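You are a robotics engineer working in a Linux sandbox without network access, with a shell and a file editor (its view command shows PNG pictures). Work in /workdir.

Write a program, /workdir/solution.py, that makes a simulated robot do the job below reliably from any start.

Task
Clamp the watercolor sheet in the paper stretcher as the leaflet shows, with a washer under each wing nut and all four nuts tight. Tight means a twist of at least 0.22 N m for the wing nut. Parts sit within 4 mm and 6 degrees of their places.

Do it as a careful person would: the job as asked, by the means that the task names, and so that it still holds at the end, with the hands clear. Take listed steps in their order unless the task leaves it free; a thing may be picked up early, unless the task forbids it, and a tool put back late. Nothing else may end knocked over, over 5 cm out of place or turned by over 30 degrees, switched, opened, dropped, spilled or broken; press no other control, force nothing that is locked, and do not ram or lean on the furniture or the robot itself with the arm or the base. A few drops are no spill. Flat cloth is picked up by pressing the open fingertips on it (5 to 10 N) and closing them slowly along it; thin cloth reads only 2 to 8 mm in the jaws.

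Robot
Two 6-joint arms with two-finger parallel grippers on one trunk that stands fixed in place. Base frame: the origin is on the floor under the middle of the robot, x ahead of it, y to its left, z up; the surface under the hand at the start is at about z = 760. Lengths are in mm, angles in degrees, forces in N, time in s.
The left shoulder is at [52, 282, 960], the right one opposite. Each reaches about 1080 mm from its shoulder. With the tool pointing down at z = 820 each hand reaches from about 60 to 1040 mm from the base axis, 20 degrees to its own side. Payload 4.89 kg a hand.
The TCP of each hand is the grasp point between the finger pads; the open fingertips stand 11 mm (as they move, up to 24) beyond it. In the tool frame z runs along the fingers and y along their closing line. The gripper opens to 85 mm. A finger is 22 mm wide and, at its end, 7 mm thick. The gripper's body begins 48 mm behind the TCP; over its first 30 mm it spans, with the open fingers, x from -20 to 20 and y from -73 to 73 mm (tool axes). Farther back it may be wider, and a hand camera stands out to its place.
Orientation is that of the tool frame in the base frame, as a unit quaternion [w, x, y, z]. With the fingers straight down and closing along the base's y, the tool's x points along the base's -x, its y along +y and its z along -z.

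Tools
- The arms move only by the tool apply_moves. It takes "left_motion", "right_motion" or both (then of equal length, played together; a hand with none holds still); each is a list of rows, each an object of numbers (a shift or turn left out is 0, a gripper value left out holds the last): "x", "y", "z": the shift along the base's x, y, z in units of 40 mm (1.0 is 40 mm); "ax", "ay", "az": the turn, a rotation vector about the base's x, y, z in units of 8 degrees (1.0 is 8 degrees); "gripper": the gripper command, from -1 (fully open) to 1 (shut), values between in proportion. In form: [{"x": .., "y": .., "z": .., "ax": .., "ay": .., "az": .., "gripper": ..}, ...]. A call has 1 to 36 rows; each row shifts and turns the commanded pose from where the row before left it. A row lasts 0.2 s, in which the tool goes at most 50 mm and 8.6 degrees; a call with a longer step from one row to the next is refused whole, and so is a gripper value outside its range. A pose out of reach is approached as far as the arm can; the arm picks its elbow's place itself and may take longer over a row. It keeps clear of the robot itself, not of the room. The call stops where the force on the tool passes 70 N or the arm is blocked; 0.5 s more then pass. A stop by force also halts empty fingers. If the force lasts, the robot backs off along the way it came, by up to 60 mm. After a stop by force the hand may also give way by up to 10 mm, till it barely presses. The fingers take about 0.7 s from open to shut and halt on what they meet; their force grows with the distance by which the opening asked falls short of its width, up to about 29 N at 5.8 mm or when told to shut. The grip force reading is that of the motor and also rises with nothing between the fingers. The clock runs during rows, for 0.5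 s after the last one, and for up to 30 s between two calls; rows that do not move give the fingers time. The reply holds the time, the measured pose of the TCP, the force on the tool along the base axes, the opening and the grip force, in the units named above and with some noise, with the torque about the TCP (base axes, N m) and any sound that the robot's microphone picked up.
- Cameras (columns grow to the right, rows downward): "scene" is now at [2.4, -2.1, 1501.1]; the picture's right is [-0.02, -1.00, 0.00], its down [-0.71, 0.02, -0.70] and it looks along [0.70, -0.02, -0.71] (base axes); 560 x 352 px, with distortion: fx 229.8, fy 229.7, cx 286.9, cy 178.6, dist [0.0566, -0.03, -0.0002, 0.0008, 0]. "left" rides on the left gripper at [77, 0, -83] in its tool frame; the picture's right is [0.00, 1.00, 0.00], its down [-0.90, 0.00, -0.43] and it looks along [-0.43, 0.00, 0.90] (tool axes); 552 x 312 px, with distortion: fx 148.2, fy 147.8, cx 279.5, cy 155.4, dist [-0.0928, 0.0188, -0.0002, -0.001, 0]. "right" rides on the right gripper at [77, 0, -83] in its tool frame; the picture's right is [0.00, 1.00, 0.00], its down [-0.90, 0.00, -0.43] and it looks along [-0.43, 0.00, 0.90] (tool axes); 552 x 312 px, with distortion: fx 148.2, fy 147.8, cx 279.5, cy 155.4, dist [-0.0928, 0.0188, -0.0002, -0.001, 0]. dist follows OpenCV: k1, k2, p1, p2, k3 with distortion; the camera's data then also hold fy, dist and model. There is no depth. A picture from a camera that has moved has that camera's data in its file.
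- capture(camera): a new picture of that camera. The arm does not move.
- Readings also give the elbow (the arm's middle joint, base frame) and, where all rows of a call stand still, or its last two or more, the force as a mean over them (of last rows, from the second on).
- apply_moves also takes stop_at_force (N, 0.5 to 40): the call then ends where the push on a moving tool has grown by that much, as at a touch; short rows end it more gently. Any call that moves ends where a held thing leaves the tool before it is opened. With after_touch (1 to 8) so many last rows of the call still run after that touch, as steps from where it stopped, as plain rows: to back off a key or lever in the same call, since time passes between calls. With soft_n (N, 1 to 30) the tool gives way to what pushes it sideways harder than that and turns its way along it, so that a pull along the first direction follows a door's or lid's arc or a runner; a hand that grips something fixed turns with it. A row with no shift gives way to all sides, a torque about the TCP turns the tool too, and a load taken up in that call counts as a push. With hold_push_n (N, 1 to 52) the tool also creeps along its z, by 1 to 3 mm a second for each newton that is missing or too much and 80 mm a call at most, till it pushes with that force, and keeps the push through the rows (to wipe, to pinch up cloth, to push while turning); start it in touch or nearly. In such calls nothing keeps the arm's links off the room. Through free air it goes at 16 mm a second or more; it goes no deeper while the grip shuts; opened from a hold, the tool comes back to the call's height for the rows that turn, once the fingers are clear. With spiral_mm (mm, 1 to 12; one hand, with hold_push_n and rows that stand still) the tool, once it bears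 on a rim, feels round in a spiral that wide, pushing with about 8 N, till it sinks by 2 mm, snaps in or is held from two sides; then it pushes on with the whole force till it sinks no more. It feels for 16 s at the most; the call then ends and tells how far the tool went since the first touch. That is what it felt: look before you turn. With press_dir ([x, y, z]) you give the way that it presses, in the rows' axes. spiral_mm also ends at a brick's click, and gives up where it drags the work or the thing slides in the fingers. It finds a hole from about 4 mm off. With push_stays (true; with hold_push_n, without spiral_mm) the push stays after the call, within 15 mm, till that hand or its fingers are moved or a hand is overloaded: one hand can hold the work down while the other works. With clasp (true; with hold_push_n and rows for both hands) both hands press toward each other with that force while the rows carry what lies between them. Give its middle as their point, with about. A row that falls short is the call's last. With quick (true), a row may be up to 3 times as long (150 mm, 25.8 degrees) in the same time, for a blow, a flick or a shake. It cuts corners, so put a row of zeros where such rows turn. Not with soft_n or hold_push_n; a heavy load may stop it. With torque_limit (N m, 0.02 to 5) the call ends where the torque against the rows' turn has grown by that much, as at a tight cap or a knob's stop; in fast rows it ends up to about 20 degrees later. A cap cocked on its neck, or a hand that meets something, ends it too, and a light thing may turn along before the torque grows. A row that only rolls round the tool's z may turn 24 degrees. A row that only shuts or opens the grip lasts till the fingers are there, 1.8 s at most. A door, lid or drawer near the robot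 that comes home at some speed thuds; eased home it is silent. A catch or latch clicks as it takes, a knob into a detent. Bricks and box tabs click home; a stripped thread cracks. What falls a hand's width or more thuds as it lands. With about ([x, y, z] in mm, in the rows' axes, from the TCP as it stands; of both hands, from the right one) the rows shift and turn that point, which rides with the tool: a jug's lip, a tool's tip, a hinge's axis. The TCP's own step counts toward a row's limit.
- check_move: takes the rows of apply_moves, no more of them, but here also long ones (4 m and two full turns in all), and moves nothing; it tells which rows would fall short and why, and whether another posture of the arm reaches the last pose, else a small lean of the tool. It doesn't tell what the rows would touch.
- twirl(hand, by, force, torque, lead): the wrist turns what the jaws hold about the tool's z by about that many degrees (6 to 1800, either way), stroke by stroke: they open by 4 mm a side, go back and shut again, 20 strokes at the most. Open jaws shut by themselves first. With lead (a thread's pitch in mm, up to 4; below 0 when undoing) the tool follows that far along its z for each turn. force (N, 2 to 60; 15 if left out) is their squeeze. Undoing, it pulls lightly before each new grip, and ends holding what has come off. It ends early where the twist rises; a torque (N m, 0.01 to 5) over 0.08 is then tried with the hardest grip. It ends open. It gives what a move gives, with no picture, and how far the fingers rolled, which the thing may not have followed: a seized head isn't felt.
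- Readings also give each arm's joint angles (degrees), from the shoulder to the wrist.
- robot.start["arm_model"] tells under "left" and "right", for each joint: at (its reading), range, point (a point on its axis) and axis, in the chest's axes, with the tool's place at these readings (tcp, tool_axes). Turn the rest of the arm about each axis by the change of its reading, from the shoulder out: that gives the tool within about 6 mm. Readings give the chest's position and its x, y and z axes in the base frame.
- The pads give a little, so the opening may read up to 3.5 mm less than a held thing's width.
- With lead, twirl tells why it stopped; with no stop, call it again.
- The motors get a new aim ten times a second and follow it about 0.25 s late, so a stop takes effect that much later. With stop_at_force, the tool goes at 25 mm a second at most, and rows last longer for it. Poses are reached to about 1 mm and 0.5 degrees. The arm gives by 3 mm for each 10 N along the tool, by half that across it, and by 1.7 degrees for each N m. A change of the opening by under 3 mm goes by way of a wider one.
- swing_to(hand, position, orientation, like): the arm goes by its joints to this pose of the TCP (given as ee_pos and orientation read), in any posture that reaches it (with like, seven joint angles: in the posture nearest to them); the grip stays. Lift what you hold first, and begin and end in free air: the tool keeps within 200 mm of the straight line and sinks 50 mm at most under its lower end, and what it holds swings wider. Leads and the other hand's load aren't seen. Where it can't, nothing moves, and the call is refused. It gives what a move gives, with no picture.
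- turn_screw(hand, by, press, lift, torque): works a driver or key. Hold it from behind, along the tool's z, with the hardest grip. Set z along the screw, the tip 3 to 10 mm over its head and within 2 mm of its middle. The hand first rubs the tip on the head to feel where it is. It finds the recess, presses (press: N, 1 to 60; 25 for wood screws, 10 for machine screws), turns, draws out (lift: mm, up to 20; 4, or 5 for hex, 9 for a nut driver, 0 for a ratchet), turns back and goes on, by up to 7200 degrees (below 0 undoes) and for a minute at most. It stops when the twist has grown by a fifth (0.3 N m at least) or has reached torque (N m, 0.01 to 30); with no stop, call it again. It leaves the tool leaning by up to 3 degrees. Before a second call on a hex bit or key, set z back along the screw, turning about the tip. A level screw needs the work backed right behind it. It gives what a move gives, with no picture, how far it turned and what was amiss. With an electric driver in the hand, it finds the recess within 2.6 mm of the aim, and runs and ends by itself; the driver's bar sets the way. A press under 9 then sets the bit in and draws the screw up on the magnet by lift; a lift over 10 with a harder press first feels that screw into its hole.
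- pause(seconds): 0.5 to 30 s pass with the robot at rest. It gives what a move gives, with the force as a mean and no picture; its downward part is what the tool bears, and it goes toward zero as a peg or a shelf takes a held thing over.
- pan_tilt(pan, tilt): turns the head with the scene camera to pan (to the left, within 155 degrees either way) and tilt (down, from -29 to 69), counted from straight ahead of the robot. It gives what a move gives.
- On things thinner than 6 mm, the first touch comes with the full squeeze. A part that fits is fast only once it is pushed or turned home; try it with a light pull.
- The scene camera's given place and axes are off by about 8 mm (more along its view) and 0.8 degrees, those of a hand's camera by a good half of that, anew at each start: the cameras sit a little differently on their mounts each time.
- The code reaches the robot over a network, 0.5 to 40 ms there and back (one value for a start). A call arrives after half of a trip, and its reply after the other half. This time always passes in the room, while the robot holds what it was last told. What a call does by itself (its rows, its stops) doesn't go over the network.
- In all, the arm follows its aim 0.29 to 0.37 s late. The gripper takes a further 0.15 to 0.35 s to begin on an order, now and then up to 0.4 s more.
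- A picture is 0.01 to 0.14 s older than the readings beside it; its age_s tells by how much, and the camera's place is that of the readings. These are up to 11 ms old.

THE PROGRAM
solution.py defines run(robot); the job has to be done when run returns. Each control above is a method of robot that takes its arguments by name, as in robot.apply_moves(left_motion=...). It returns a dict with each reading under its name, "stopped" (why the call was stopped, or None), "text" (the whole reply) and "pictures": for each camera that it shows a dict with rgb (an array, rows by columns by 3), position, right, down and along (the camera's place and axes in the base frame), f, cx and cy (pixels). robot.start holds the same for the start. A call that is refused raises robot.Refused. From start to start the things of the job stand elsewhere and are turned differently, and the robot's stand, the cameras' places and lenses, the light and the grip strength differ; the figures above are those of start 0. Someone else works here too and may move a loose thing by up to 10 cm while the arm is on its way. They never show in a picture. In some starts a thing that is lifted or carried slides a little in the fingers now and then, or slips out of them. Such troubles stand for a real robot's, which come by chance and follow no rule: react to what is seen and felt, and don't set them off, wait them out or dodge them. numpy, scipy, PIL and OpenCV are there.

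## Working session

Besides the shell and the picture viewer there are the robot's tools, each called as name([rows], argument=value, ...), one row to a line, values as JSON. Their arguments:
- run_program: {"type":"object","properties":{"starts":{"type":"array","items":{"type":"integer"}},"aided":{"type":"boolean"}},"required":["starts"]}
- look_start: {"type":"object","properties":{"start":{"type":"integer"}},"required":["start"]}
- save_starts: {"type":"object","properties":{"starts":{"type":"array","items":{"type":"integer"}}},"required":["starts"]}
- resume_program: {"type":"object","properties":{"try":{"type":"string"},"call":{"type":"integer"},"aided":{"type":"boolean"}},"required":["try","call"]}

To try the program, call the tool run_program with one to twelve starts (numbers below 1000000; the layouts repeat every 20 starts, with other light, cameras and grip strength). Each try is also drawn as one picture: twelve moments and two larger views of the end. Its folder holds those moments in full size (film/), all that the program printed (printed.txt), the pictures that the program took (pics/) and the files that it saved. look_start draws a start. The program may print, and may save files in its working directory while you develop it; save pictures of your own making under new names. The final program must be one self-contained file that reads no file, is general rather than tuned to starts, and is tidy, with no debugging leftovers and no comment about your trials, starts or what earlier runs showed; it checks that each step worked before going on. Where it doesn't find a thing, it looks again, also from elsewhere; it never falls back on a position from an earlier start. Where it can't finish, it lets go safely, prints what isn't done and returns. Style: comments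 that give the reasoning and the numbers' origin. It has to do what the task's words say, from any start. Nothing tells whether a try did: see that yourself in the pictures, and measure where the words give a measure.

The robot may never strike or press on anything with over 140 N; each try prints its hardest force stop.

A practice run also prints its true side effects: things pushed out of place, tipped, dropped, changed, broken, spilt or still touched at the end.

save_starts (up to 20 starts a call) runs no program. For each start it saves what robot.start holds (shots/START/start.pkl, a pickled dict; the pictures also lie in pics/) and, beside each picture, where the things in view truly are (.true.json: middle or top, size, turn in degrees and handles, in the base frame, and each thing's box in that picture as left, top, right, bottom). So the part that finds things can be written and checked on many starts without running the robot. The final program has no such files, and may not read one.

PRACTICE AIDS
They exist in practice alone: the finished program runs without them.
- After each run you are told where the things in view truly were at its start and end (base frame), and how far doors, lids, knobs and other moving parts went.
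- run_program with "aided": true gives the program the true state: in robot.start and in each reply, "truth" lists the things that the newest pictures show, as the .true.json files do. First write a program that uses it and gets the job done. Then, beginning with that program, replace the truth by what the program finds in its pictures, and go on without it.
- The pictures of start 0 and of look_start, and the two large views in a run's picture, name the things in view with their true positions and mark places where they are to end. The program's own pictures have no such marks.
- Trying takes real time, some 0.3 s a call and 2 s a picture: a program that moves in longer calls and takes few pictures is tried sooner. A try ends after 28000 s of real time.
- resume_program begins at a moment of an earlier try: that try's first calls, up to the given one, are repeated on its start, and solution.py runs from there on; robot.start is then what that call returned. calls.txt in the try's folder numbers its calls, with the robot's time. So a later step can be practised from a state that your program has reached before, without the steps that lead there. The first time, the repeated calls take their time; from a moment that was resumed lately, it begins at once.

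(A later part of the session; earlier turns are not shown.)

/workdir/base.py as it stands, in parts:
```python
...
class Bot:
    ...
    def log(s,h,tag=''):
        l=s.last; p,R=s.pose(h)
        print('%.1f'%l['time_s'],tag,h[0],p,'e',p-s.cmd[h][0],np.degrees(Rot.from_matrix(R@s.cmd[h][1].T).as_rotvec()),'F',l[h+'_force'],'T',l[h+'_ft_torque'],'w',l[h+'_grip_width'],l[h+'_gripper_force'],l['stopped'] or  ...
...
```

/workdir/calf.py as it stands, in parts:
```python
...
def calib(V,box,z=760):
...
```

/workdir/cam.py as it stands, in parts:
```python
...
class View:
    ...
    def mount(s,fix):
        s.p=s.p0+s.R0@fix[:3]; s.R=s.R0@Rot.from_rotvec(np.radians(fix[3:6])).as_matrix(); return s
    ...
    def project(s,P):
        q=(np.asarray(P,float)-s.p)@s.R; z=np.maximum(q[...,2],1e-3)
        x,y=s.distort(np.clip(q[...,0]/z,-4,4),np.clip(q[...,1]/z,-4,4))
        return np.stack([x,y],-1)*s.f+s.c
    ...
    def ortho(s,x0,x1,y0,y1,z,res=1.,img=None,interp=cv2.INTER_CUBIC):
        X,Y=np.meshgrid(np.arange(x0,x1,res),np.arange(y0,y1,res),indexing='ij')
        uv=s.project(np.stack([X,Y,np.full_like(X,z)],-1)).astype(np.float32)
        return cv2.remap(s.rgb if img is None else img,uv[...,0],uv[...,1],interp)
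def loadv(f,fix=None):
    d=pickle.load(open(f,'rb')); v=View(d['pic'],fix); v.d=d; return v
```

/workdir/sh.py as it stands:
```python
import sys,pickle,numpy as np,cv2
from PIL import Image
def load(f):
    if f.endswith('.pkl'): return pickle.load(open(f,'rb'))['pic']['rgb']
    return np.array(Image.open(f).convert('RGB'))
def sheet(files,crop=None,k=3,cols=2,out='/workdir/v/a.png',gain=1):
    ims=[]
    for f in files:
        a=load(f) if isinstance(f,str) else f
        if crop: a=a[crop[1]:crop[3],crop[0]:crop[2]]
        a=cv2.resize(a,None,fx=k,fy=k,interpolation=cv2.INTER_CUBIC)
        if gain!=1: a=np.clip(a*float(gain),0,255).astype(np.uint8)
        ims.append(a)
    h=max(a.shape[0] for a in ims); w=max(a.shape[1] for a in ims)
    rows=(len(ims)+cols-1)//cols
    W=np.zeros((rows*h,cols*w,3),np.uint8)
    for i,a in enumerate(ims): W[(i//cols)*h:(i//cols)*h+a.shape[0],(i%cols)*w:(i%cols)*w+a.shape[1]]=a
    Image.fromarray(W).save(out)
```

run_program(starts=[22,29,33,34,35,36], aided=true)

```text
start 22: the program ran to its end; ended at 58 s after 50 calls; force stops 0; side effects: none; picture: runs/007_start22/film.png
truly, at the start (base frame, mm): paper stretcher middle [698.0, 114.0, 784.0], turned -91.0 degrees; watercolor sheet middle [714.0, 400.0, 785.0], turned -90.0 degrees; short lap bar middle [565.0, -192.0, 780.0], turned 75.0 degrees; long lap bar middle [708.0, -185.0, 783.0], turned -90.0 degrees; short lap bar middle [645.0, -145.0, 783.0], turned -90.0 degrees; long lap bar middle [780.0, -305.0, 778.0], turned -88.0 degrees; nylon washer middle [593.0, 490.0, 777.0], turned -90.0 degrees; nylon washer middle [593.0, 430.0, 777.0], turned -90.0 degrees; nylon washer middle [593.0, 370.0, 777.0], turned -90.0 degrees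; nylon washer middle [593.0, 310.0, 777.0], turned -90.0 degrees; wing nut middle [660.0, -279.0, 778.0], turned -173.0 degrees; wing nut middle [556.0, -385.0, 770.0], turned 23.0 degrees; wing nut middle [594.0, -31.0, 770.0], turned -180.0 degrees; wing nut middle [570.0, -351.0, 770.0], turned 177.0 degrees; paper rest board middle [678.0, 400.0, 772.0], turned -90.0 degrees; stretcher bar board middle [678.0, -200.0, 768.0], turned -90.0 degrees
truly, at the end (base frame, mm): paper stretcher middle [698.0, 114.0, 784.0], turned -91.0 degrees; watercolor sheet middle [714.0, 400.0, 785.0], turned -90.0 degrees; short lap bar middle [565.0, -192.0, 780.0], turned 75.0 degrees; long lap bar middle [708.0, -185.0, 783.0], turned -90.0 degrees; short lap bar middle [645.0, -145.0, 783.0], turned -90.0 degrees; long lap bar middle [780.0, -305.0, 778.0], turned -88.0 degrees; nylon washer middle [593.0, 490.0, 777.0], turned -90.0 degrees; nylon washer middle [593.0, 430.0, 777.0], turned -90.0 degrees; nylon washer middle [593.0, 370.0, 777.0], turned -90.0 degrees; nylon washer middle [593.0, 310.0, 777.0], turned -90.0 degrees; wing nut middle [660.0, -279.0, 778.0], turned -173.0 degrees; wing nut middle [556.0, -385.0, 770.0], turned 23.0 degrees; wing nut middle [570.0, -351.0, 770.0], turned 177.0 degrees; paper rest board middle [678.0, 400.0, 772.0], turned -90.0 degrees; stretcher bar board middle [678.0, -200.0, 768.0], turned -90.0 degrees; watercolour set lid middle [934.0, -275.0, 779.0], turned to -0.0 degrees (shut 0.0, open 184.0)
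truly, parts that move: watercolour set lid turns from 0 (shut) to 184 (open) degrees: -0 at the start, -0 to -0 on the way, -0 at the end
real 87.1184504032135

start 29: the program ran to its end; ended at 60 s after 50 calls; force stops 0; side effects: none; picture: runs/007_start29/film.png
truly, at the start (base frame, mm): paper stretcher middle [631.0, -26.0, 784.0], turned -89.0 degrees; watercolor sheet middle [664.0, 250.0, 785.0], turned -90.0 degrees; short lap bar middle [506.0, -273.0, 777.0], turned -72.0 degrees; long lap bar middle [658.0, -335.0, 783.0], turned -90.0 degrees; short lap bar middle [677.0, -199.0, 771.0], turned 1.0 degrees; long lap bar middle [734.0, -436.0, 775.0], turned -110.0 degrees; nylon washer middle [543.0, 340.0, 777.0], turned -90.0 degrees; nylon washer middle [543.0, 280.0, 777.0], turned -90.0 degrees; nylon washer middle [543.0, 220.0, 777.0], turned -90.0 degrees; nylon washer middle [543.0, 160.0, 777.0], turned -90.0 degrees; wing nut middle [658.0, -529.0, 770.0], turned -73.0 degrees; wing nut middle [487.0, -447.0, 770.0], turned 44.0 degrees; wing nut middle [548.0, -466.0, 778.0], turned -83.0 degrees; wing nut middle [607.0, -555.0, 770.0], turned -115.0 degrees; paper rest board middle [628.0, 250.0, 772.0], turned -90.0 degrees; stretcher bar board middle [628.0, -350.0, 768.0], turned -90.0 degrees
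truly, at the end (base frame, mm): paper stretcher middle [631.0, -26.0, 784.0], turned -89.0 degrees; watercolor sheet middle [664.0, 250.0, 785.0], turned -90.0 degrees; short lap bar middle [506.0, -273.0, 777.0], turned -72.0 degrees; long lap bar middle [658.0, -335.0, 783.0], turned -90.0 degrees; short lap bar middle [677.0, -199.0, 771.0], turned 1.0 degrees; long lap bar middle [734.0, -436.0, 775.0], turned -110.0 degrees; nylon washer middle [543.0, 340.0, 777.0], turned -90.0 degrees; nylon washer middle [543.0, 280.0, 777.0], turned -90.0 degrees; nylon washer middle [543.0, 220.0, 777.0], turned -90.0 degrees; nylon washer middle [543.0, 160.0, 777.0], turned -90.0 degrees; wing nut middle [658.0, -529.0, 770.0], turned -73.0 degrees; wing nut middle [487.0, -447.0, 770.0], turned 44.0 degrees; wing nut middle [548.0, -466.0, 778.0], turned -83.0 degrees; wing nut middle [607.0, -555.0, 770.0], turned -115.0 degrees; paper rest board middle [628.0, 250.0, 772.0], turned -90.0 degrees; stretcher bar board middle [628.0, -350.0, 768.0], turned -90.0 degrees
truly, parts that move: watercolour set lid turns from 0 (shut) to 184 (open) degrees: -0 at the start, -0 to -0 on the way, -0 at the end
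real 91.1227376461029

start 33: the program ran to its end; ended at 63 s after 50 calls; force stops 0; side effects: none; picture: runs/007_start33/film.png
truly, at the start (base frame, mm): paper stretcher middle [745.0, 13.0, 784.0], turned -86.0 degrees; watercolor sheet middle [767.0, 300.0, 785.0], turned -92.0 degrees; short lap bar middle [598.0, -40.0, 767.0], turned -92.0 degrees; long lap bar middle [758.0, -285.0, 783.0], turned -90.0 degrees; short lap bar middle [669.0, -214.0, 783.0], turned -49.0 degrees; long lap bar middle [815.0, -285.0, 783.0], turned -90.0 degrees; nylon washer middle [649.0, 394.0, 777.0], turned -92.0 degrees; nylon washer middle [647.0, 334.0, 777.0], turned -92.0 degrees; nylon washer middle [645.0, 274.0, 777.0], turned -92.0 degrees; nylon washer middle [643.0, 214.0, 777.0], turned -92.0 degrees; wing nut middle [615.0, -334.0, 778.0], turned 167.0 degrees; wing nut middle [637.0, -504.0, 770.0], turned -140.0 degrees; wing nut middle [745.0, -485.0, 770.0], turned 101.0 degrees; wing nut middle [631.0, -452.0, 772.0], turned 130.0 degrees; stretcher bar board middle [728.0, -300.0, 768.0], turned -90.0 degrees; paper rest board middle [731.0, 301.0, 772.0], turned -92.0 degrees
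truly, at the end (base frame, mm): paper stretcher middle [745.0, 13.0, 784.0], turned -86.0 degrees; watercolor sheet middle [767.0, 300.0, 785.0], turned -92.0 degrees; short lap bar middle [598.0, -40.0, 767.0], turned -92.0 degrees; long lap bar middle [758.0, -285.0, 783.0], turned -90.0 degrees; short lap bar middle [669.0, -214.0, 783.0], turned -49.0 degrees; long lap bar middle [815.0, -285.0, 783.0], turned -90.0 degrees; nylon washer middle [649.0, 394.0, 777.0], turned -92.0 degrees; nylon washer middle [647.0, 334.0, 777.0], turned -92.0 degrees; nylon washer middle [645.0, 274.0, 777.0], turned -92.0 degrees; nylon washer middle [643.0, 214.0, 777.0], turned -92.0 degrees; wing nut middle [615.0, -334.0, 778.0], turned 167.0 degrees; wing nut middle [637.0, -504.0, 770.0], turned -140.0 degrees; wing nut middle [745.0, -485.0, 770.0], turned 101.0 degrees; wing nut middle [631.0, -452.0, 772.0], turned 130.0 degrees; paper rest board middle [731.0, 301.0, 772.0], turned -92.0 degrees; stretcher bar board middle [728.0, -300.0, 768.0], turned -90.0 degrees
real 89.75955867767334

start 34: the program ran to its end; ended at 57 s after 50 calls; force stops 0; side effects: none; picture: runs/007_start34/film.png
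truly, at the start (base frame, mm): paper stretcher middle [750.0, 79.0, 784.0], turned -90.0 degrees; watercolor sheet middle [764.0, 400.0, 785.0], turned -92.0 degrees; short lap bar middle [598.0, -62.0, 771.0], turned 90.0 degrees; long lap bar middle [758.0, -185.0, 783.0], turned -90.0 degrees; short lap bar middle [681.0, -409.0, 767.0], turned -5.0 degrees; long lap bar middle [815.0, -185.0, 783.0], turned -90.0 degrees; nylon washer middle [646.0, 493.0, 777.0], turned -92.0 degrees; nylon washer middle [644.0, 433.0, 777.0], turned -92.0 degrees; nylon washer middle [642.0, 373.0, 777.0], turned -92.0 degrees; nylon washer middle [641.0, 313.0, 777.0], turned -92.0 degrees; wing nut middle [681.0, -231.0, 778.0], turned 135.0 degrees; wing nut middle [677.0, -324.0, 778.0], turned 123.0 degrees; wing nut middle [627.0, -367.0, 767.0], turned 6.0 degrees; wing nut middle [764.0, -319.0, 778.0], turned 7.0 degrees; paper rest board middle [728.0, 401.0, 772.0], turned -92.0 degrees; stretcher bar board middle [728.0, -200.0, 768.0], turned -90.0 degrees
truly, at the end (base frame, mm): paper stretcher middle [750.0, 79.0, 784.0], turned -90.0 degrees; watercolor sheet middle [764.0, 400.0, 785.0], turned -92.0 degrees; short lap bar middle [598.0, -62.0, 771.0], turned 90.0 degrees; long lap bar middle [758.0, -185.0, 783.0], turned -90.0 degrees; short lap bar middle [681.0, -409.0, 767.0], turned -5.0 degrees; long lap bar middle [815.0, -185.0, 783.0], turned -90.0 degrees; nylon washer middle [646.0, 493.0, 777.0], turned -92.0 degrees; nylon washer middle [644.0, 433.0, 777.0], turned -92.0 degrees; nylon washer middle [642.0, 373.0, 777.0], turned -92.0 degrees; nylon washer middle [641.0, 313.0, 777.0], turned -92.0 degrees; wing nut middle [681.0,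 -231.0, 778.0], turned 135.0 degrees; wing nut middle [677.0, -324.0, 778.0], turned 123.0 degrees; wing nut middle [627.0, -367.0, 767.0], turned 6.0 degrees; wing nut middle [764.0, -319.0, 778.0], turned 7.0 degrees; paper rest board middle [728.0, 401.0, 772.0], turned -92.0 degrees; stretcher bar board middle [728.0, -200.0, 768.0], turned -90.0 degrees
truly, parts that move: watercolour set lid turns from 0 (shut) to 184 (open) degrees: -0 at the start, -0 to -0 on the way, -0 at the end
real 90.88784146308899

start 35: the program ran to its end; ended at 59 s after 50 calls; force stops 0; side effects: none; picture: runs/007_start35/film.png
truly, at the start (base frame, mm): paper stretcher middle [560.0, 41.0, 784.0], turned 176.0 degrees; watercolor sheet middle [614.0, 300.0, 785.0], turned -90.0 degrees; short lap bar middle [488.0, -245.0, 783.0], turned -90.0 degrees; long lap bar middle [608.0, -285.0, 783.0], turned -90.0 degrees; short lap bar middle [545.0, -245.0, 783.0], turned -90.0 degrees; long lap bar middle [676.0, -267.0, 783.0], turned 79.0 degrees; nylon washer middle [493.0, 390.0, 777.0], turned -90.0 degrees; nylon washer middle [493.0, 330.0, 777.0], turned -90.0 degrees; nylon washer middle [493.0, 270.0, 777.0], turned -90.0 degrees; nylon washer middle [493.0, 210.0, 777.0], turned -90.0 degrees; wing nut middle [623.0, -422.0, 778.0], turned 162.0 degrees; wing nut middle [450.0, -252.0, 770.0], turned 101.0 degrees; wing nut middle [483.0, -484.0, 770.0], turned 15.0 degrees; wing nut middle [475.0, -531.0, 770.0], turned 3.0 degrees; stretcher bar board middle [578.0, -300.0, 768.0], turned -90.0 degrees; paper rest board middle [578.0, 300.0, 772.0], turned -90.0 degrees
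truly, at the end (base frame, mm): paper stretcher middle [560.0, 41.0, 784.0], turned 176.0 degrees; watercolor sheet middle [614.0, 300.0, 785.0], turned -90.0 degrees; short lap bar middle [488.0, -245.0, 783.0], turned -90.0 degrees; long lap bar middle [608.0, -285.0, 783.0], turned -90.0 degrees; short lap bar middle [545.0, -245.0, 783.0], turned -90.0 degrees; long lap bar middle [676.0, -267.0, 783.0], turned 79.0 degrees; nylon washer middle [493.0, 390.0, 777.0], turned -90.0 degrees; nylon washer middle [493.0, 330.0, 777.0], turned -90.0 degrees; nylon washer middle [493.0, 270.0, 777.0], turned -90.0 degrees; nylon washer middle [493.0, 210.0, 777.0], turned -90.0 degrees; wing nut middle [623.0, -422.0, 778.0], turned 162.0 degrees; wing nut middle [450.0, -252.0, 770.0], turned 101.0 degrees; wing nut middle [483.0, -484.0, 770.0], turned 15.0 degrees; wing nut middle [475.0, -531.0, 770.0], turned 3.0 degrees; paper rest board middle [578.0, 300.0, 772.0], turned -90.0 degrees; stretcher bar board middle [578.0, -300.0, 768.0], turned -90.0 degrees
real 87.9809148311615

start 36: the program ran to its end; ended at 57 s after 46 calls; force stops 0; side effects: none; picture: runs/007_start36/film.png
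truly, at the start (base frame, mm): paper stretcher middle [688.0, 12.0, 784.0], turned -87.0 degrees; watercolor sheet middle [714.0, 300.0, 785.0], turned -90.0 degrees; short lap bar middle [551.0, -218.0, 772.0], turned 90.0 degrees; long lap bar middle [708.0, -285.0, 783.0], turned -90.0 degrees; short lap bar middle [640.0, -308.0, 783.0], turned 98.0 degrees; long lap bar middle [765.0, -285.0, 783.0], turned -90.0 degrees; nylon washer middle [593.0, 390.0, 777.0], turned -90.0 degrees; nylon washer middle [593.0, 330.0, 777.0], turned -90.0 degrees; nylon washer middle [593.0, 270.0, 777.0], turned -90.0 degrees; nylon washer middle [593.0, 210.0, 777.0], turned -90.0 degrees; wing nut middle [540.0, -382.0, 767.0], turned -80.0 degrees; wing nut middle [567.0, -428.0, 778.0], turned 16.0 degrees; wing nut middle [647.0, -496.0, 770.0], turned -167.0 degrees; stretcher bar board middle [678.0, -300.0, 768.0], turned -90.0 degrees; paper rest board middle [678.0, 300.0, 772.0], turned -90.0 degrees; watercolour set lid middle [934.0, -375.0, 779.0], turned to -0.0 degrees (shut 0.0, open 184.0)
truly, at the end (base frame, mm): paper stretcher middle [688.0, 12.0, 784.0], turned -87.0 degrees; watercolor sheet middle [714.0, 300.0, 785.0], turned -90.0 degrees; short lap bar middle [551.0, -218.0, 772.0], turned 90.0 degrees; long lap bar middle [708.0, -285.0, 783.0], turned -90.0 degrees; short lap bar middle [640.0, -308.0, 783.0], turned 98.0 degrees; long lap bar middle [765.0, -285.0, 783.0], turned -90.0 degrees; nylon washer middle [593.0, 390.0, 777.0], turned -90.0 degrees; nylon washer middle [593.0, 330.0, 777.0], turned -90.0 degrees; nylon washer middle [593.0, 270.0, 777.0], turned -90.0 degrees; nylon washer middle [593.0, 210.0, 777.0], turned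 -90.0 degrees; wing nut middle [540.0, -382.0, 767.0], turned -80.0 degrees; wing nut middle [702.0, -457.0, 770.0], turned -64.0 degrees; wing nut middle [567.0, -428.0, 778.0], turned 16.0 degrees; wing nut middle [647.0, -496.0, 770.0], turned -167.0 degrees; paper rest board middle [678.0, 300.0, 772.0], turned -90.0 degrees; stretcher bar board middle [678.0, -300.0, 768.0], turned -90.0 degrees
truly, parts that move: watercolour set lid turns from 0 (shut) to 184 (open) degrees: -0 at the start, -0 to -0 on the way, -0 at the end
real 85.97545671463013
```

```bash
cd /workdir; ls runs
```

```text
002_start14
003_start0
004_start0
005_start0
006_start0
007_start22
007_start29
007_start33
007_start34
007_start35
007_start36
```

```bash
cd /workdir; cat > data.py <<'E'
from calf import *
import glob,os
def loadrun(d):
    D=pickle.load(open(d+'/data.pkl','rb'))
    V={n:View(p) for n,c,p,pose in D['tags']}
    for n,c,p,pose in D['tags']: V[n].hand=c; V[n].pose=pose
    T=D['truth']; get=lambda n:[t for t in T if t['name']==n]
    P=np.array(get('watercolor sheet')[0]['centre']); x=P[0]-36; yb=P[1]-590
    if not os.path.exists(d+'/fix.npy'):
        fr=calib([V['R%d'%i] for i in range(5)],(x-170,x+130,yb-360,yb+200)); fl=calib([V['L%d'%i] for i in range(1,5)],(x-170,x+130,P[1]-220,P[1]+330))
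        np.save(d+'/fix.npy',np.array([fl,fr]))
    fl,fr=np.load(d+'/fix.npy')
    for v in V.values(): v.mount(fl if v.hand=='left' else fr)
    return V,get,D,x,yb
E
python3 -c "
from data import *
from sh import sheet
ims=[]
for d in sorted(glob.glob('runs/007*')):
    V,get,D,x,yb=loadrun(d)
    for n,y in (('R0',yb+110),('R1',yb-150)): ims.append(V[n].ortho(x-190,x+160,y-240,y+240,770))
sheet(ims,k=1,cols=4,gain=1.4)
" | awk 'NR%3==0'
```

```text
[ 2.32  2.07 -4.46  0.02 -0.08  0.02] 601 0.17476320307059723
[ 2.72  7.72  8.69  0.16 -0.55  0.2 ] 285 0.11062887204326444
[-3.94  2.53 -1.   -0.21  0.29  0.67] 546 0.14141452134839483
[ 5.16  3.15  3.1  -0.21  0.08  0.37] 281 0.09744845427258042
[ 1.04  3.75 17.51  0.51  0.03  0.28] 516 0.15180979641849035
[ 2.08 -0.32  8.18 -0.3  -0.07  0.2 ] 279 0.11041160939123529
[ 3.04  2.87  0.43 -0.09 -0.08  0.43] 546 0.18501074448619192
[ 1.96 -0.77 -3.62 -0.49  0.5  -0.08] 291 0.11078871385109323
[ 3.82 -1.25 -5.81 -0.07 -0.13  0.29] 621 0.138424224233745
[ 1.79 -2.57  0.06  0.07 -0.05  0.28] 292 0.11557538639794984
[-1.43 -1.33  5.4  -0.13  0.08  0.22] 524 0.1718622087538506
[ 0.77  0.67  1.43 -0.11 -0.03 -0.22] 275 0.10767110897796783
```

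View /workdir/v/a.png

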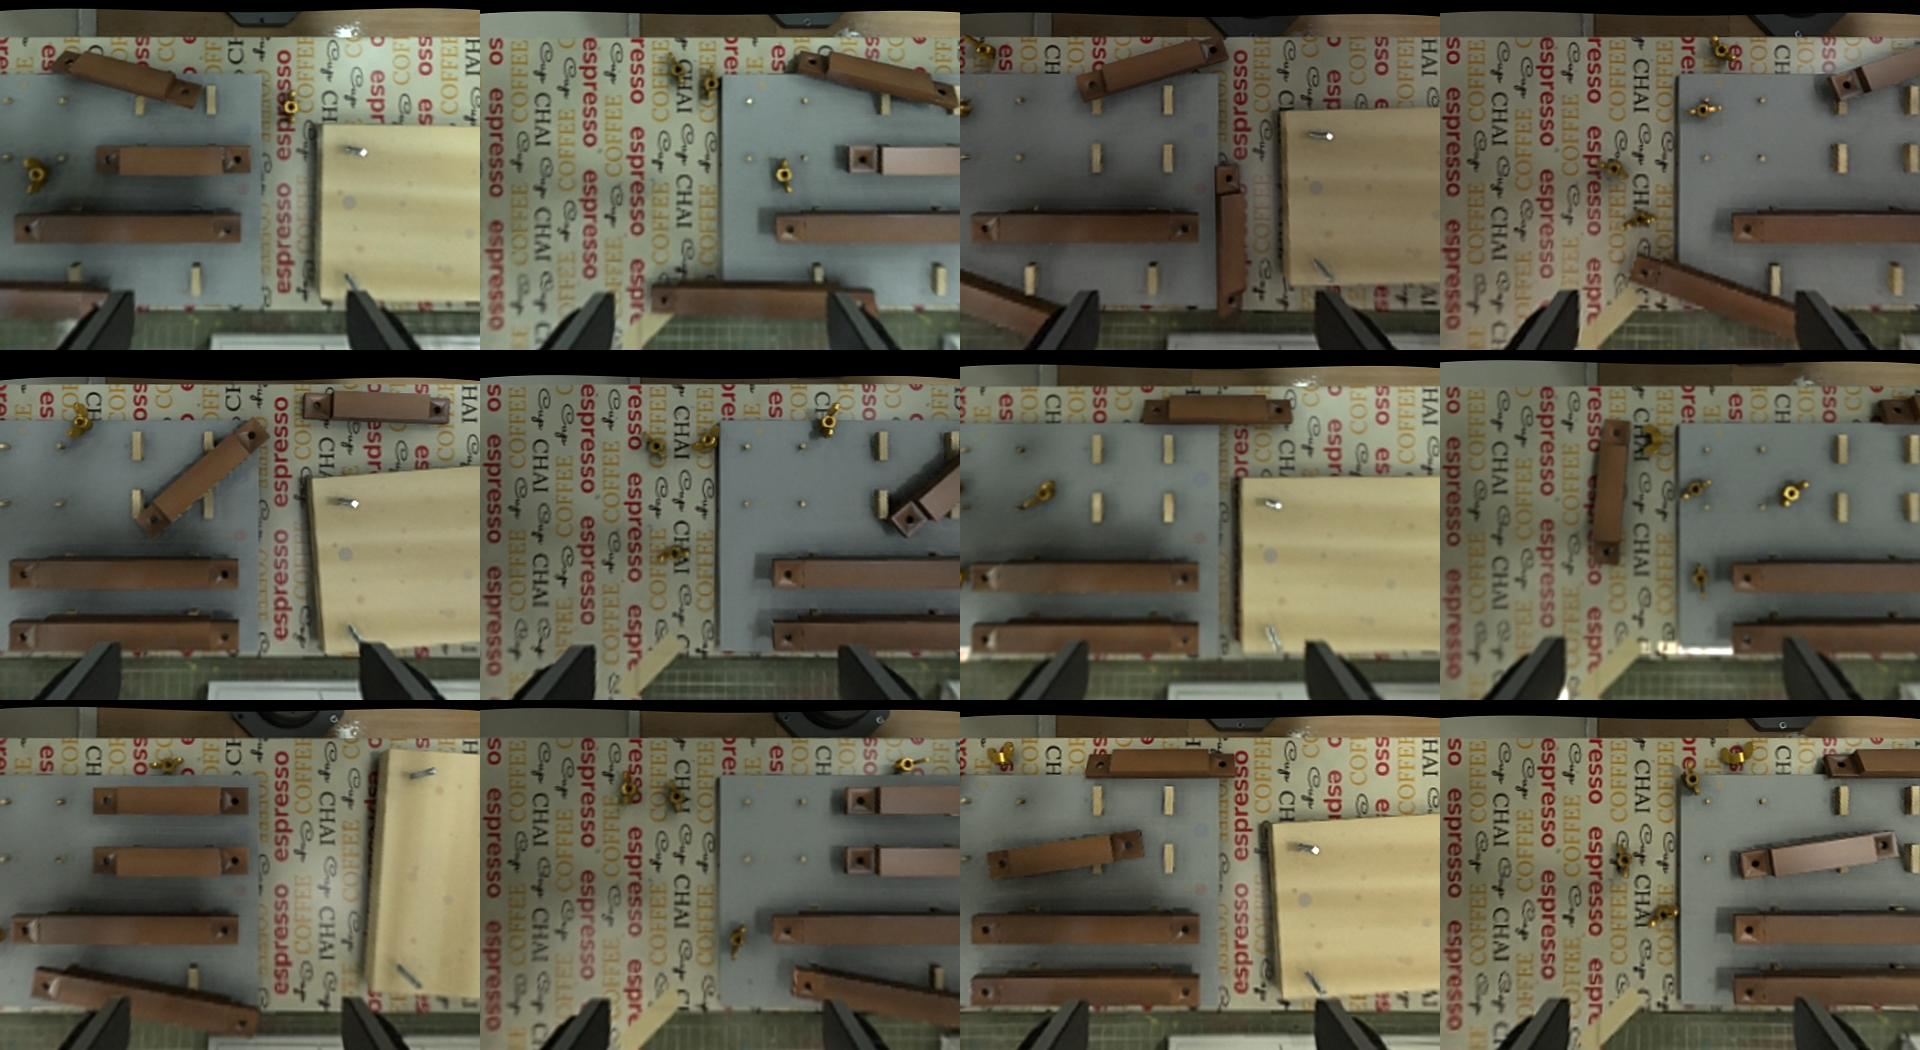

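```bash
cd /workdir; python3 -c "
from data import *
from sh import sheet
ims=[]
for d in sorted(glob.glob('runs/007*')):
    V,get,D,x,yb=loadrun(d)
    for i,t in enumerate(get('wing nut')):
        c=t['centre']
        for n in 'AB': ims.append(V['nut%s%d'%(n,i)].ortho(c[0]-30,c[0]+30,c[1]-30,c[1]+30,c[2],0.4))
sheet(ims,k=1,cols=12,gain=1.5)
"
```

```text
(no output)
```

View /workdir/v/a.png

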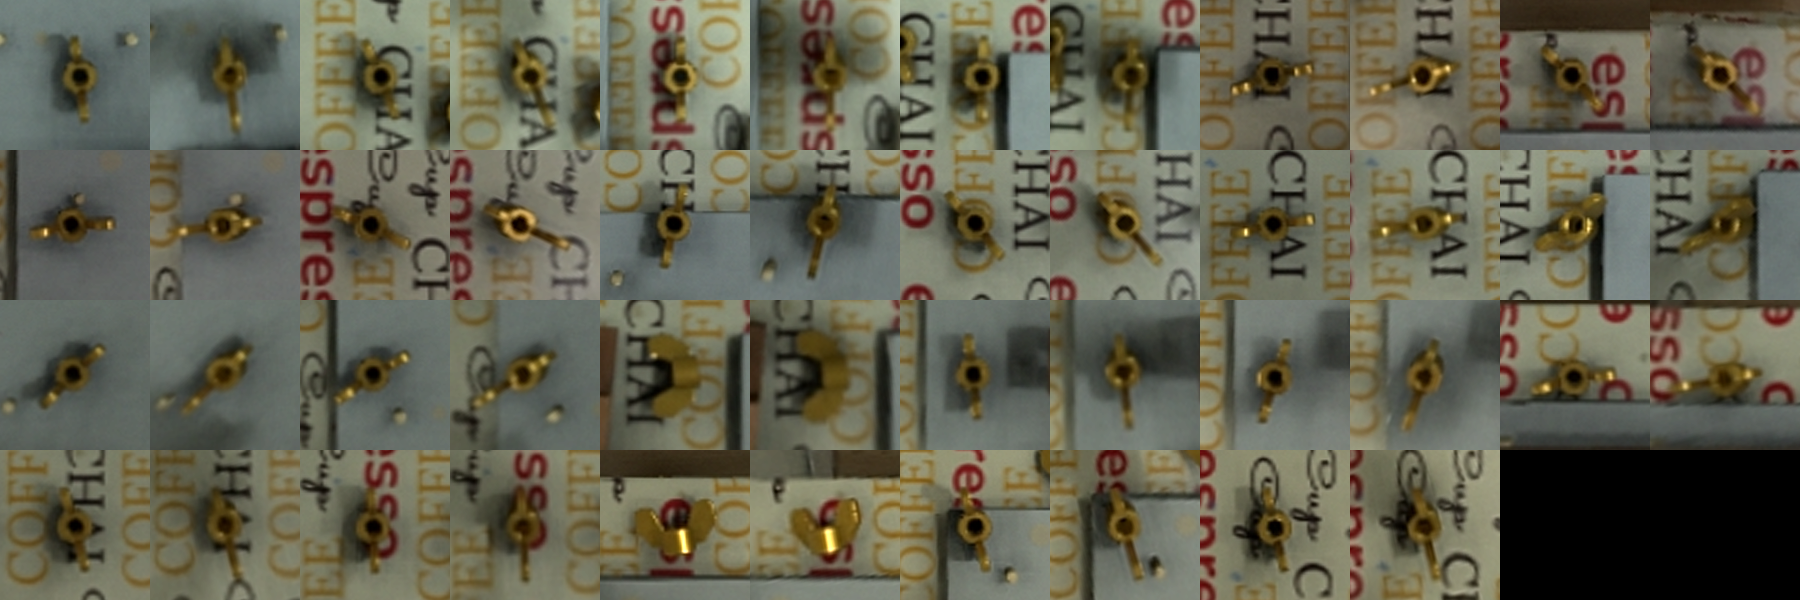

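```bash
cd /workdir; python3 -c "
from data import *
from sh import sheet
ims=[]
def tile(v,c,yaw,z,r=22,res=0.1):
    a,b=np.meshgrid(np.arange(r,-r,-res),np.arange(-r,r,res),indexing='ij'); y=np.radians(yaw)
    P=np.stack([c[0]+b*np.cos(y)-a*np.sin(y),c[1]+b*np.sin(y)+a*np.cos(y),0*a+z],-1)
    uv=v.project(P).astype('f4'); o=np.clip(cv2.remap(v.rgb,uv[...,0],uv[...,1],cv2.INTER_CUBIC)*1.8,0,255).astype('u1')
    for k in range(20,440,50): o[k,::4]=(0,255,255); o[::4,k]=(0,255,255)
    return o
V,get,D,x,yb=loadrun('runs/007_start34'); t=get('wing nut')[2]; ims.append(tile(V['nutA2'],t['centre'],t['yaw']+180,767))
V,get,D,x,yb=loadrun('runs/007_start36'); t=get('wing nut')[0]; ims.append(tile(V['nutA0'],t['centre'],t['yaw'],767))
v=loadv('runs/005_start0/nut.pkl',np.load('fixR0.npy')); c=np.array([679.6,-410.4,770]); y=np.radians(56)
a,b=np.meshgrid(np.arange(22,-22,-.1),np.arange(-22,22,.1),indexing='ij')
P=np.stack([c[0]+b*np.cos(y),c[1]+b*np.sin(y),c[2]+a],-1); uv=v.project(P).astype('f4'); o=np.clip(cv2.remap(v.rgb,uv[...,0],uv[...,1],cv2.INTER_CUBIC)*1.8,0,255).astype('u1')
for k in range(20,440,50): o[k,::4]=(0,255,255); o[::4,k]=(0,255,255)
ims.append(o)
V,get,D,x,yb=loadrun('runs/007_start34'); t=get('wing nut')[0]; ims.append(tile(V['nutA0'],t['centre'],t['yaw'],778))
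sheet(ims,k=1,cols=4)
"
```

```text
(no output)
```

View /workdir/v/a.png

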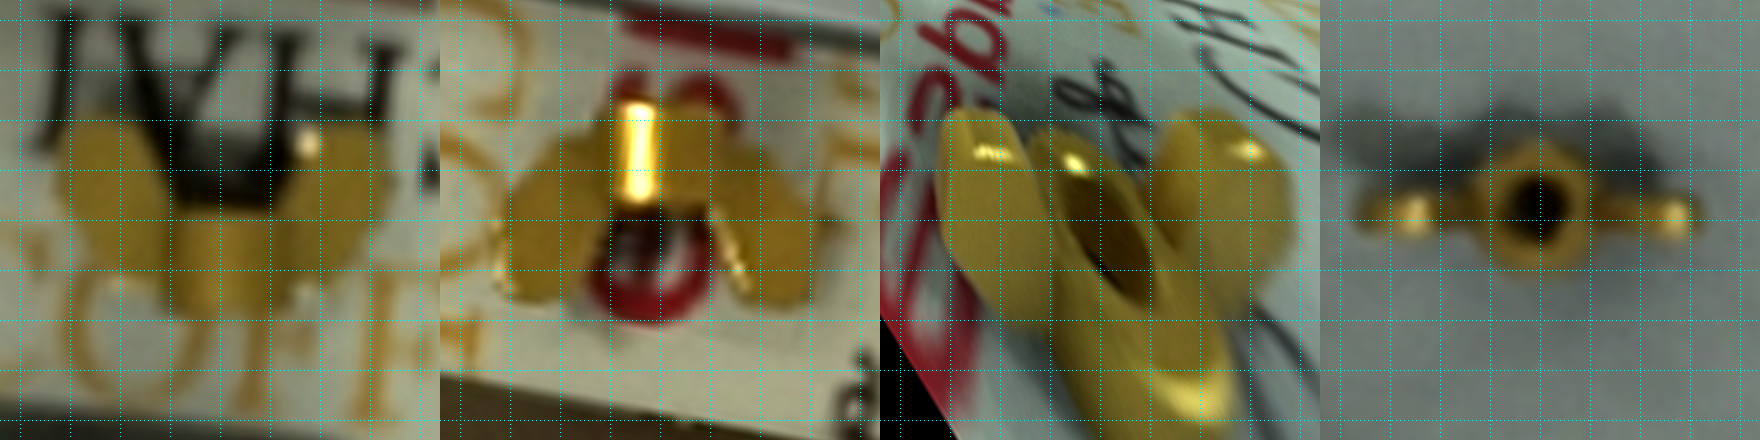

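```bash
cd /workdir; python3 -c "
from data import *
from sh import sheet
np.set_printoptions(precision=2,suppress=True)
def ch(v,P):
    uv=v.project(np.array(P,float).reshape(-1,1,3)).astype('f4'); c=cv2.remap(v.rgb,uv[...,0],uv[...,1],cv2.INTER_LINEAR).reshape(-1,3)+3.
    f=np.c_[np.log(c[:,0]/c[:,1]),np.log(c[:,1]/c[:,2]),c[:,1]]; m=np.median(f,0); return '%5.2f %5.2f %3d'%tuple(m)
g=lambda x,y,z,a,b:[(x+i,y+j,z) for i in np.linspace(-a,a,9) for j in np.linspace(-b,b,9)]
ims=[]
for d in sorted(glob.glob('runs/007*')):
    V,get,D,x,yb=loadrun(d); S=get('paper stretcher')[0]['centre'];B=get('stretcher bar board')[0]['centre']; L=get('long lap bar')[0]['centre']; P=get('watercolor sheet')[0]['centre']
    for n in ('R0','R1','base','sheet'):
        v=V[n]
        print(d[-2:],n,'all',np.median(np.log((v.rgb[:200,:,:2]+3.)/(v.rgb[:200,:,1:]+3.)).reshape(-1,2),0),'cloth',ch(v,g(x-140,v.p[1],760,15,60)),'| board',ch(v,g(B[0]-60,B[1]-70+(600 if n=='sheet' else 0),768,40,40)),'| bar',ch(v,g(*L[:2],790,5,70)) if n[0]=='R' else '-','| base',ch(v,g(*S[:2],778,60,60)) if n!='R1' else '-')
    ims+= [V['base'].rgb[:240,76:476],V['barB1'].rgb[:240,76:476]]
sheet(ims,k=1.2,cols=4)
"
```

```text
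22 R0 all [-0.05  0.16] cloth -0.05  0.16  98 | board -0.11  0.05  72 | bar  0.22  0.29  47 | base  0.02  0.27 129
22 R1 all [-0.05  0.15] cloth -0.01  0.15 110 | board -0.11  0.03  99 | bar  0.16  0.20  69 | base -
22 base all [-0.07  0.13] cloth  0.00  0.00   3 | board  0.00  0.00   3 | bar - | base  0.02  0.29 127
22 sheet all [-0.02  0.13] cloth  0.00  0.00   3 | board -0.06  0.05  89 | bar - | base  0.05  0.26 124
29 R0 all [0.04 0.16] cloth  0.27  0.29  42 | board -0.03  0.03  63 | bar  0.30  0.34  38 | base  0.10  0.28  85
29 R1 all [0.03 0.15] cloth  0.06  0.15  79 | board -0.04  0.02  82 | bar  0.29  0.24  50 | base -
29 base all [0.02 0.13] cloth  0.00  0.00   3 | board  0.00  0.00   3 | bar - | base  0.10  0.29  95
29 sheet all [-0.02  0.11] cloth  0.00  0.00   3 | board -0.06  0.03  81 | bar - | base  0.06  0.26 100
33 R0 all [-0.01  0.15] cloth -0.03  0.14  93 | board -0.08  0.04  75 | bar  0.27  0.35  46 | base  0.05  0.26 115
33 R1 all [-0.03  0.14] cloth -0.02  0.14  96 | board -0.08  0.02  86 | bar  0.20  0.19  57 | base -
33 base all [0.02 0.19] cloth  0.00  0.00   3 | board  0.00  0.00   3 | bar - | base  0.05  0.28 108
33 sheet all [-0.05  0.08] cloth  0.00  0.00   3 | board -0.09  0.00  73 | bar - | base  0.05  0.26  95
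34 R0 all [0.   0.19] cloth  0.29  0.43  44 | board -0.07  0.08  68 | bar  0.27  0.36  49 | base  0.06  0.30 117
34 R1 all [-0.01  0.18] cloth  0.00  0.18  90 | board -0.08  0.06  82 | bar  0.22  0.25  56 | base -
34 base all [-0.03  0.16] cloth  0.00  0.00   3 | board  0.00  0.00   3 | bar - | base  0.06  0.32 122
34 sheet all [-0.01  0.16] cloth  0.00  0.00   3 | board -0.05  0.08  97 | bar - | base  0.06  0.28 138
35 R0 all [0.02 0.19] cloth  0.00  0.19  91 | board -0.06  0.07  77 | bar  0.25  0.29  48 | base  0.07  0.30 125
35 R1 all [0.   0.19] cloth  0.02  0.20  82 | board -0.06  0.06  83 | bar  0.23  0.25  51 | base -
35 base all [0.   0.18] cloth  0.05  0.28 106 | board  0.00  0.00   3 | bar - | base  0.07  0.31 118
35 sheet all [-0.04  0.15] cloth  0.00  0.00   3 | board -0.08  0.05  79 | bar - | base  0.04  0.27 119
36 R0 all [0.03 0.22] cloth  0.25  0.42  52 | board -0.04  0.11  75 | bar  0.30  0.40  46 | base  0.09  0.33 127
36 R1 all [0.02 0.21] cloth  0.03  0.23  99 | board -0.04  0.09  93 | bar  0.23  0.26  63 | base -
36 base all [0.01 0.2 ] cloth  0.00  0.00   3 | board  0.00  0.00   3 | bar - | base  0.09  0.35 113
36 sheet all [0.01 0.19] cloth  0.00  0.00   3 | board -0.04  0.10  80 | bar - | base  0.09  0.32 115
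```

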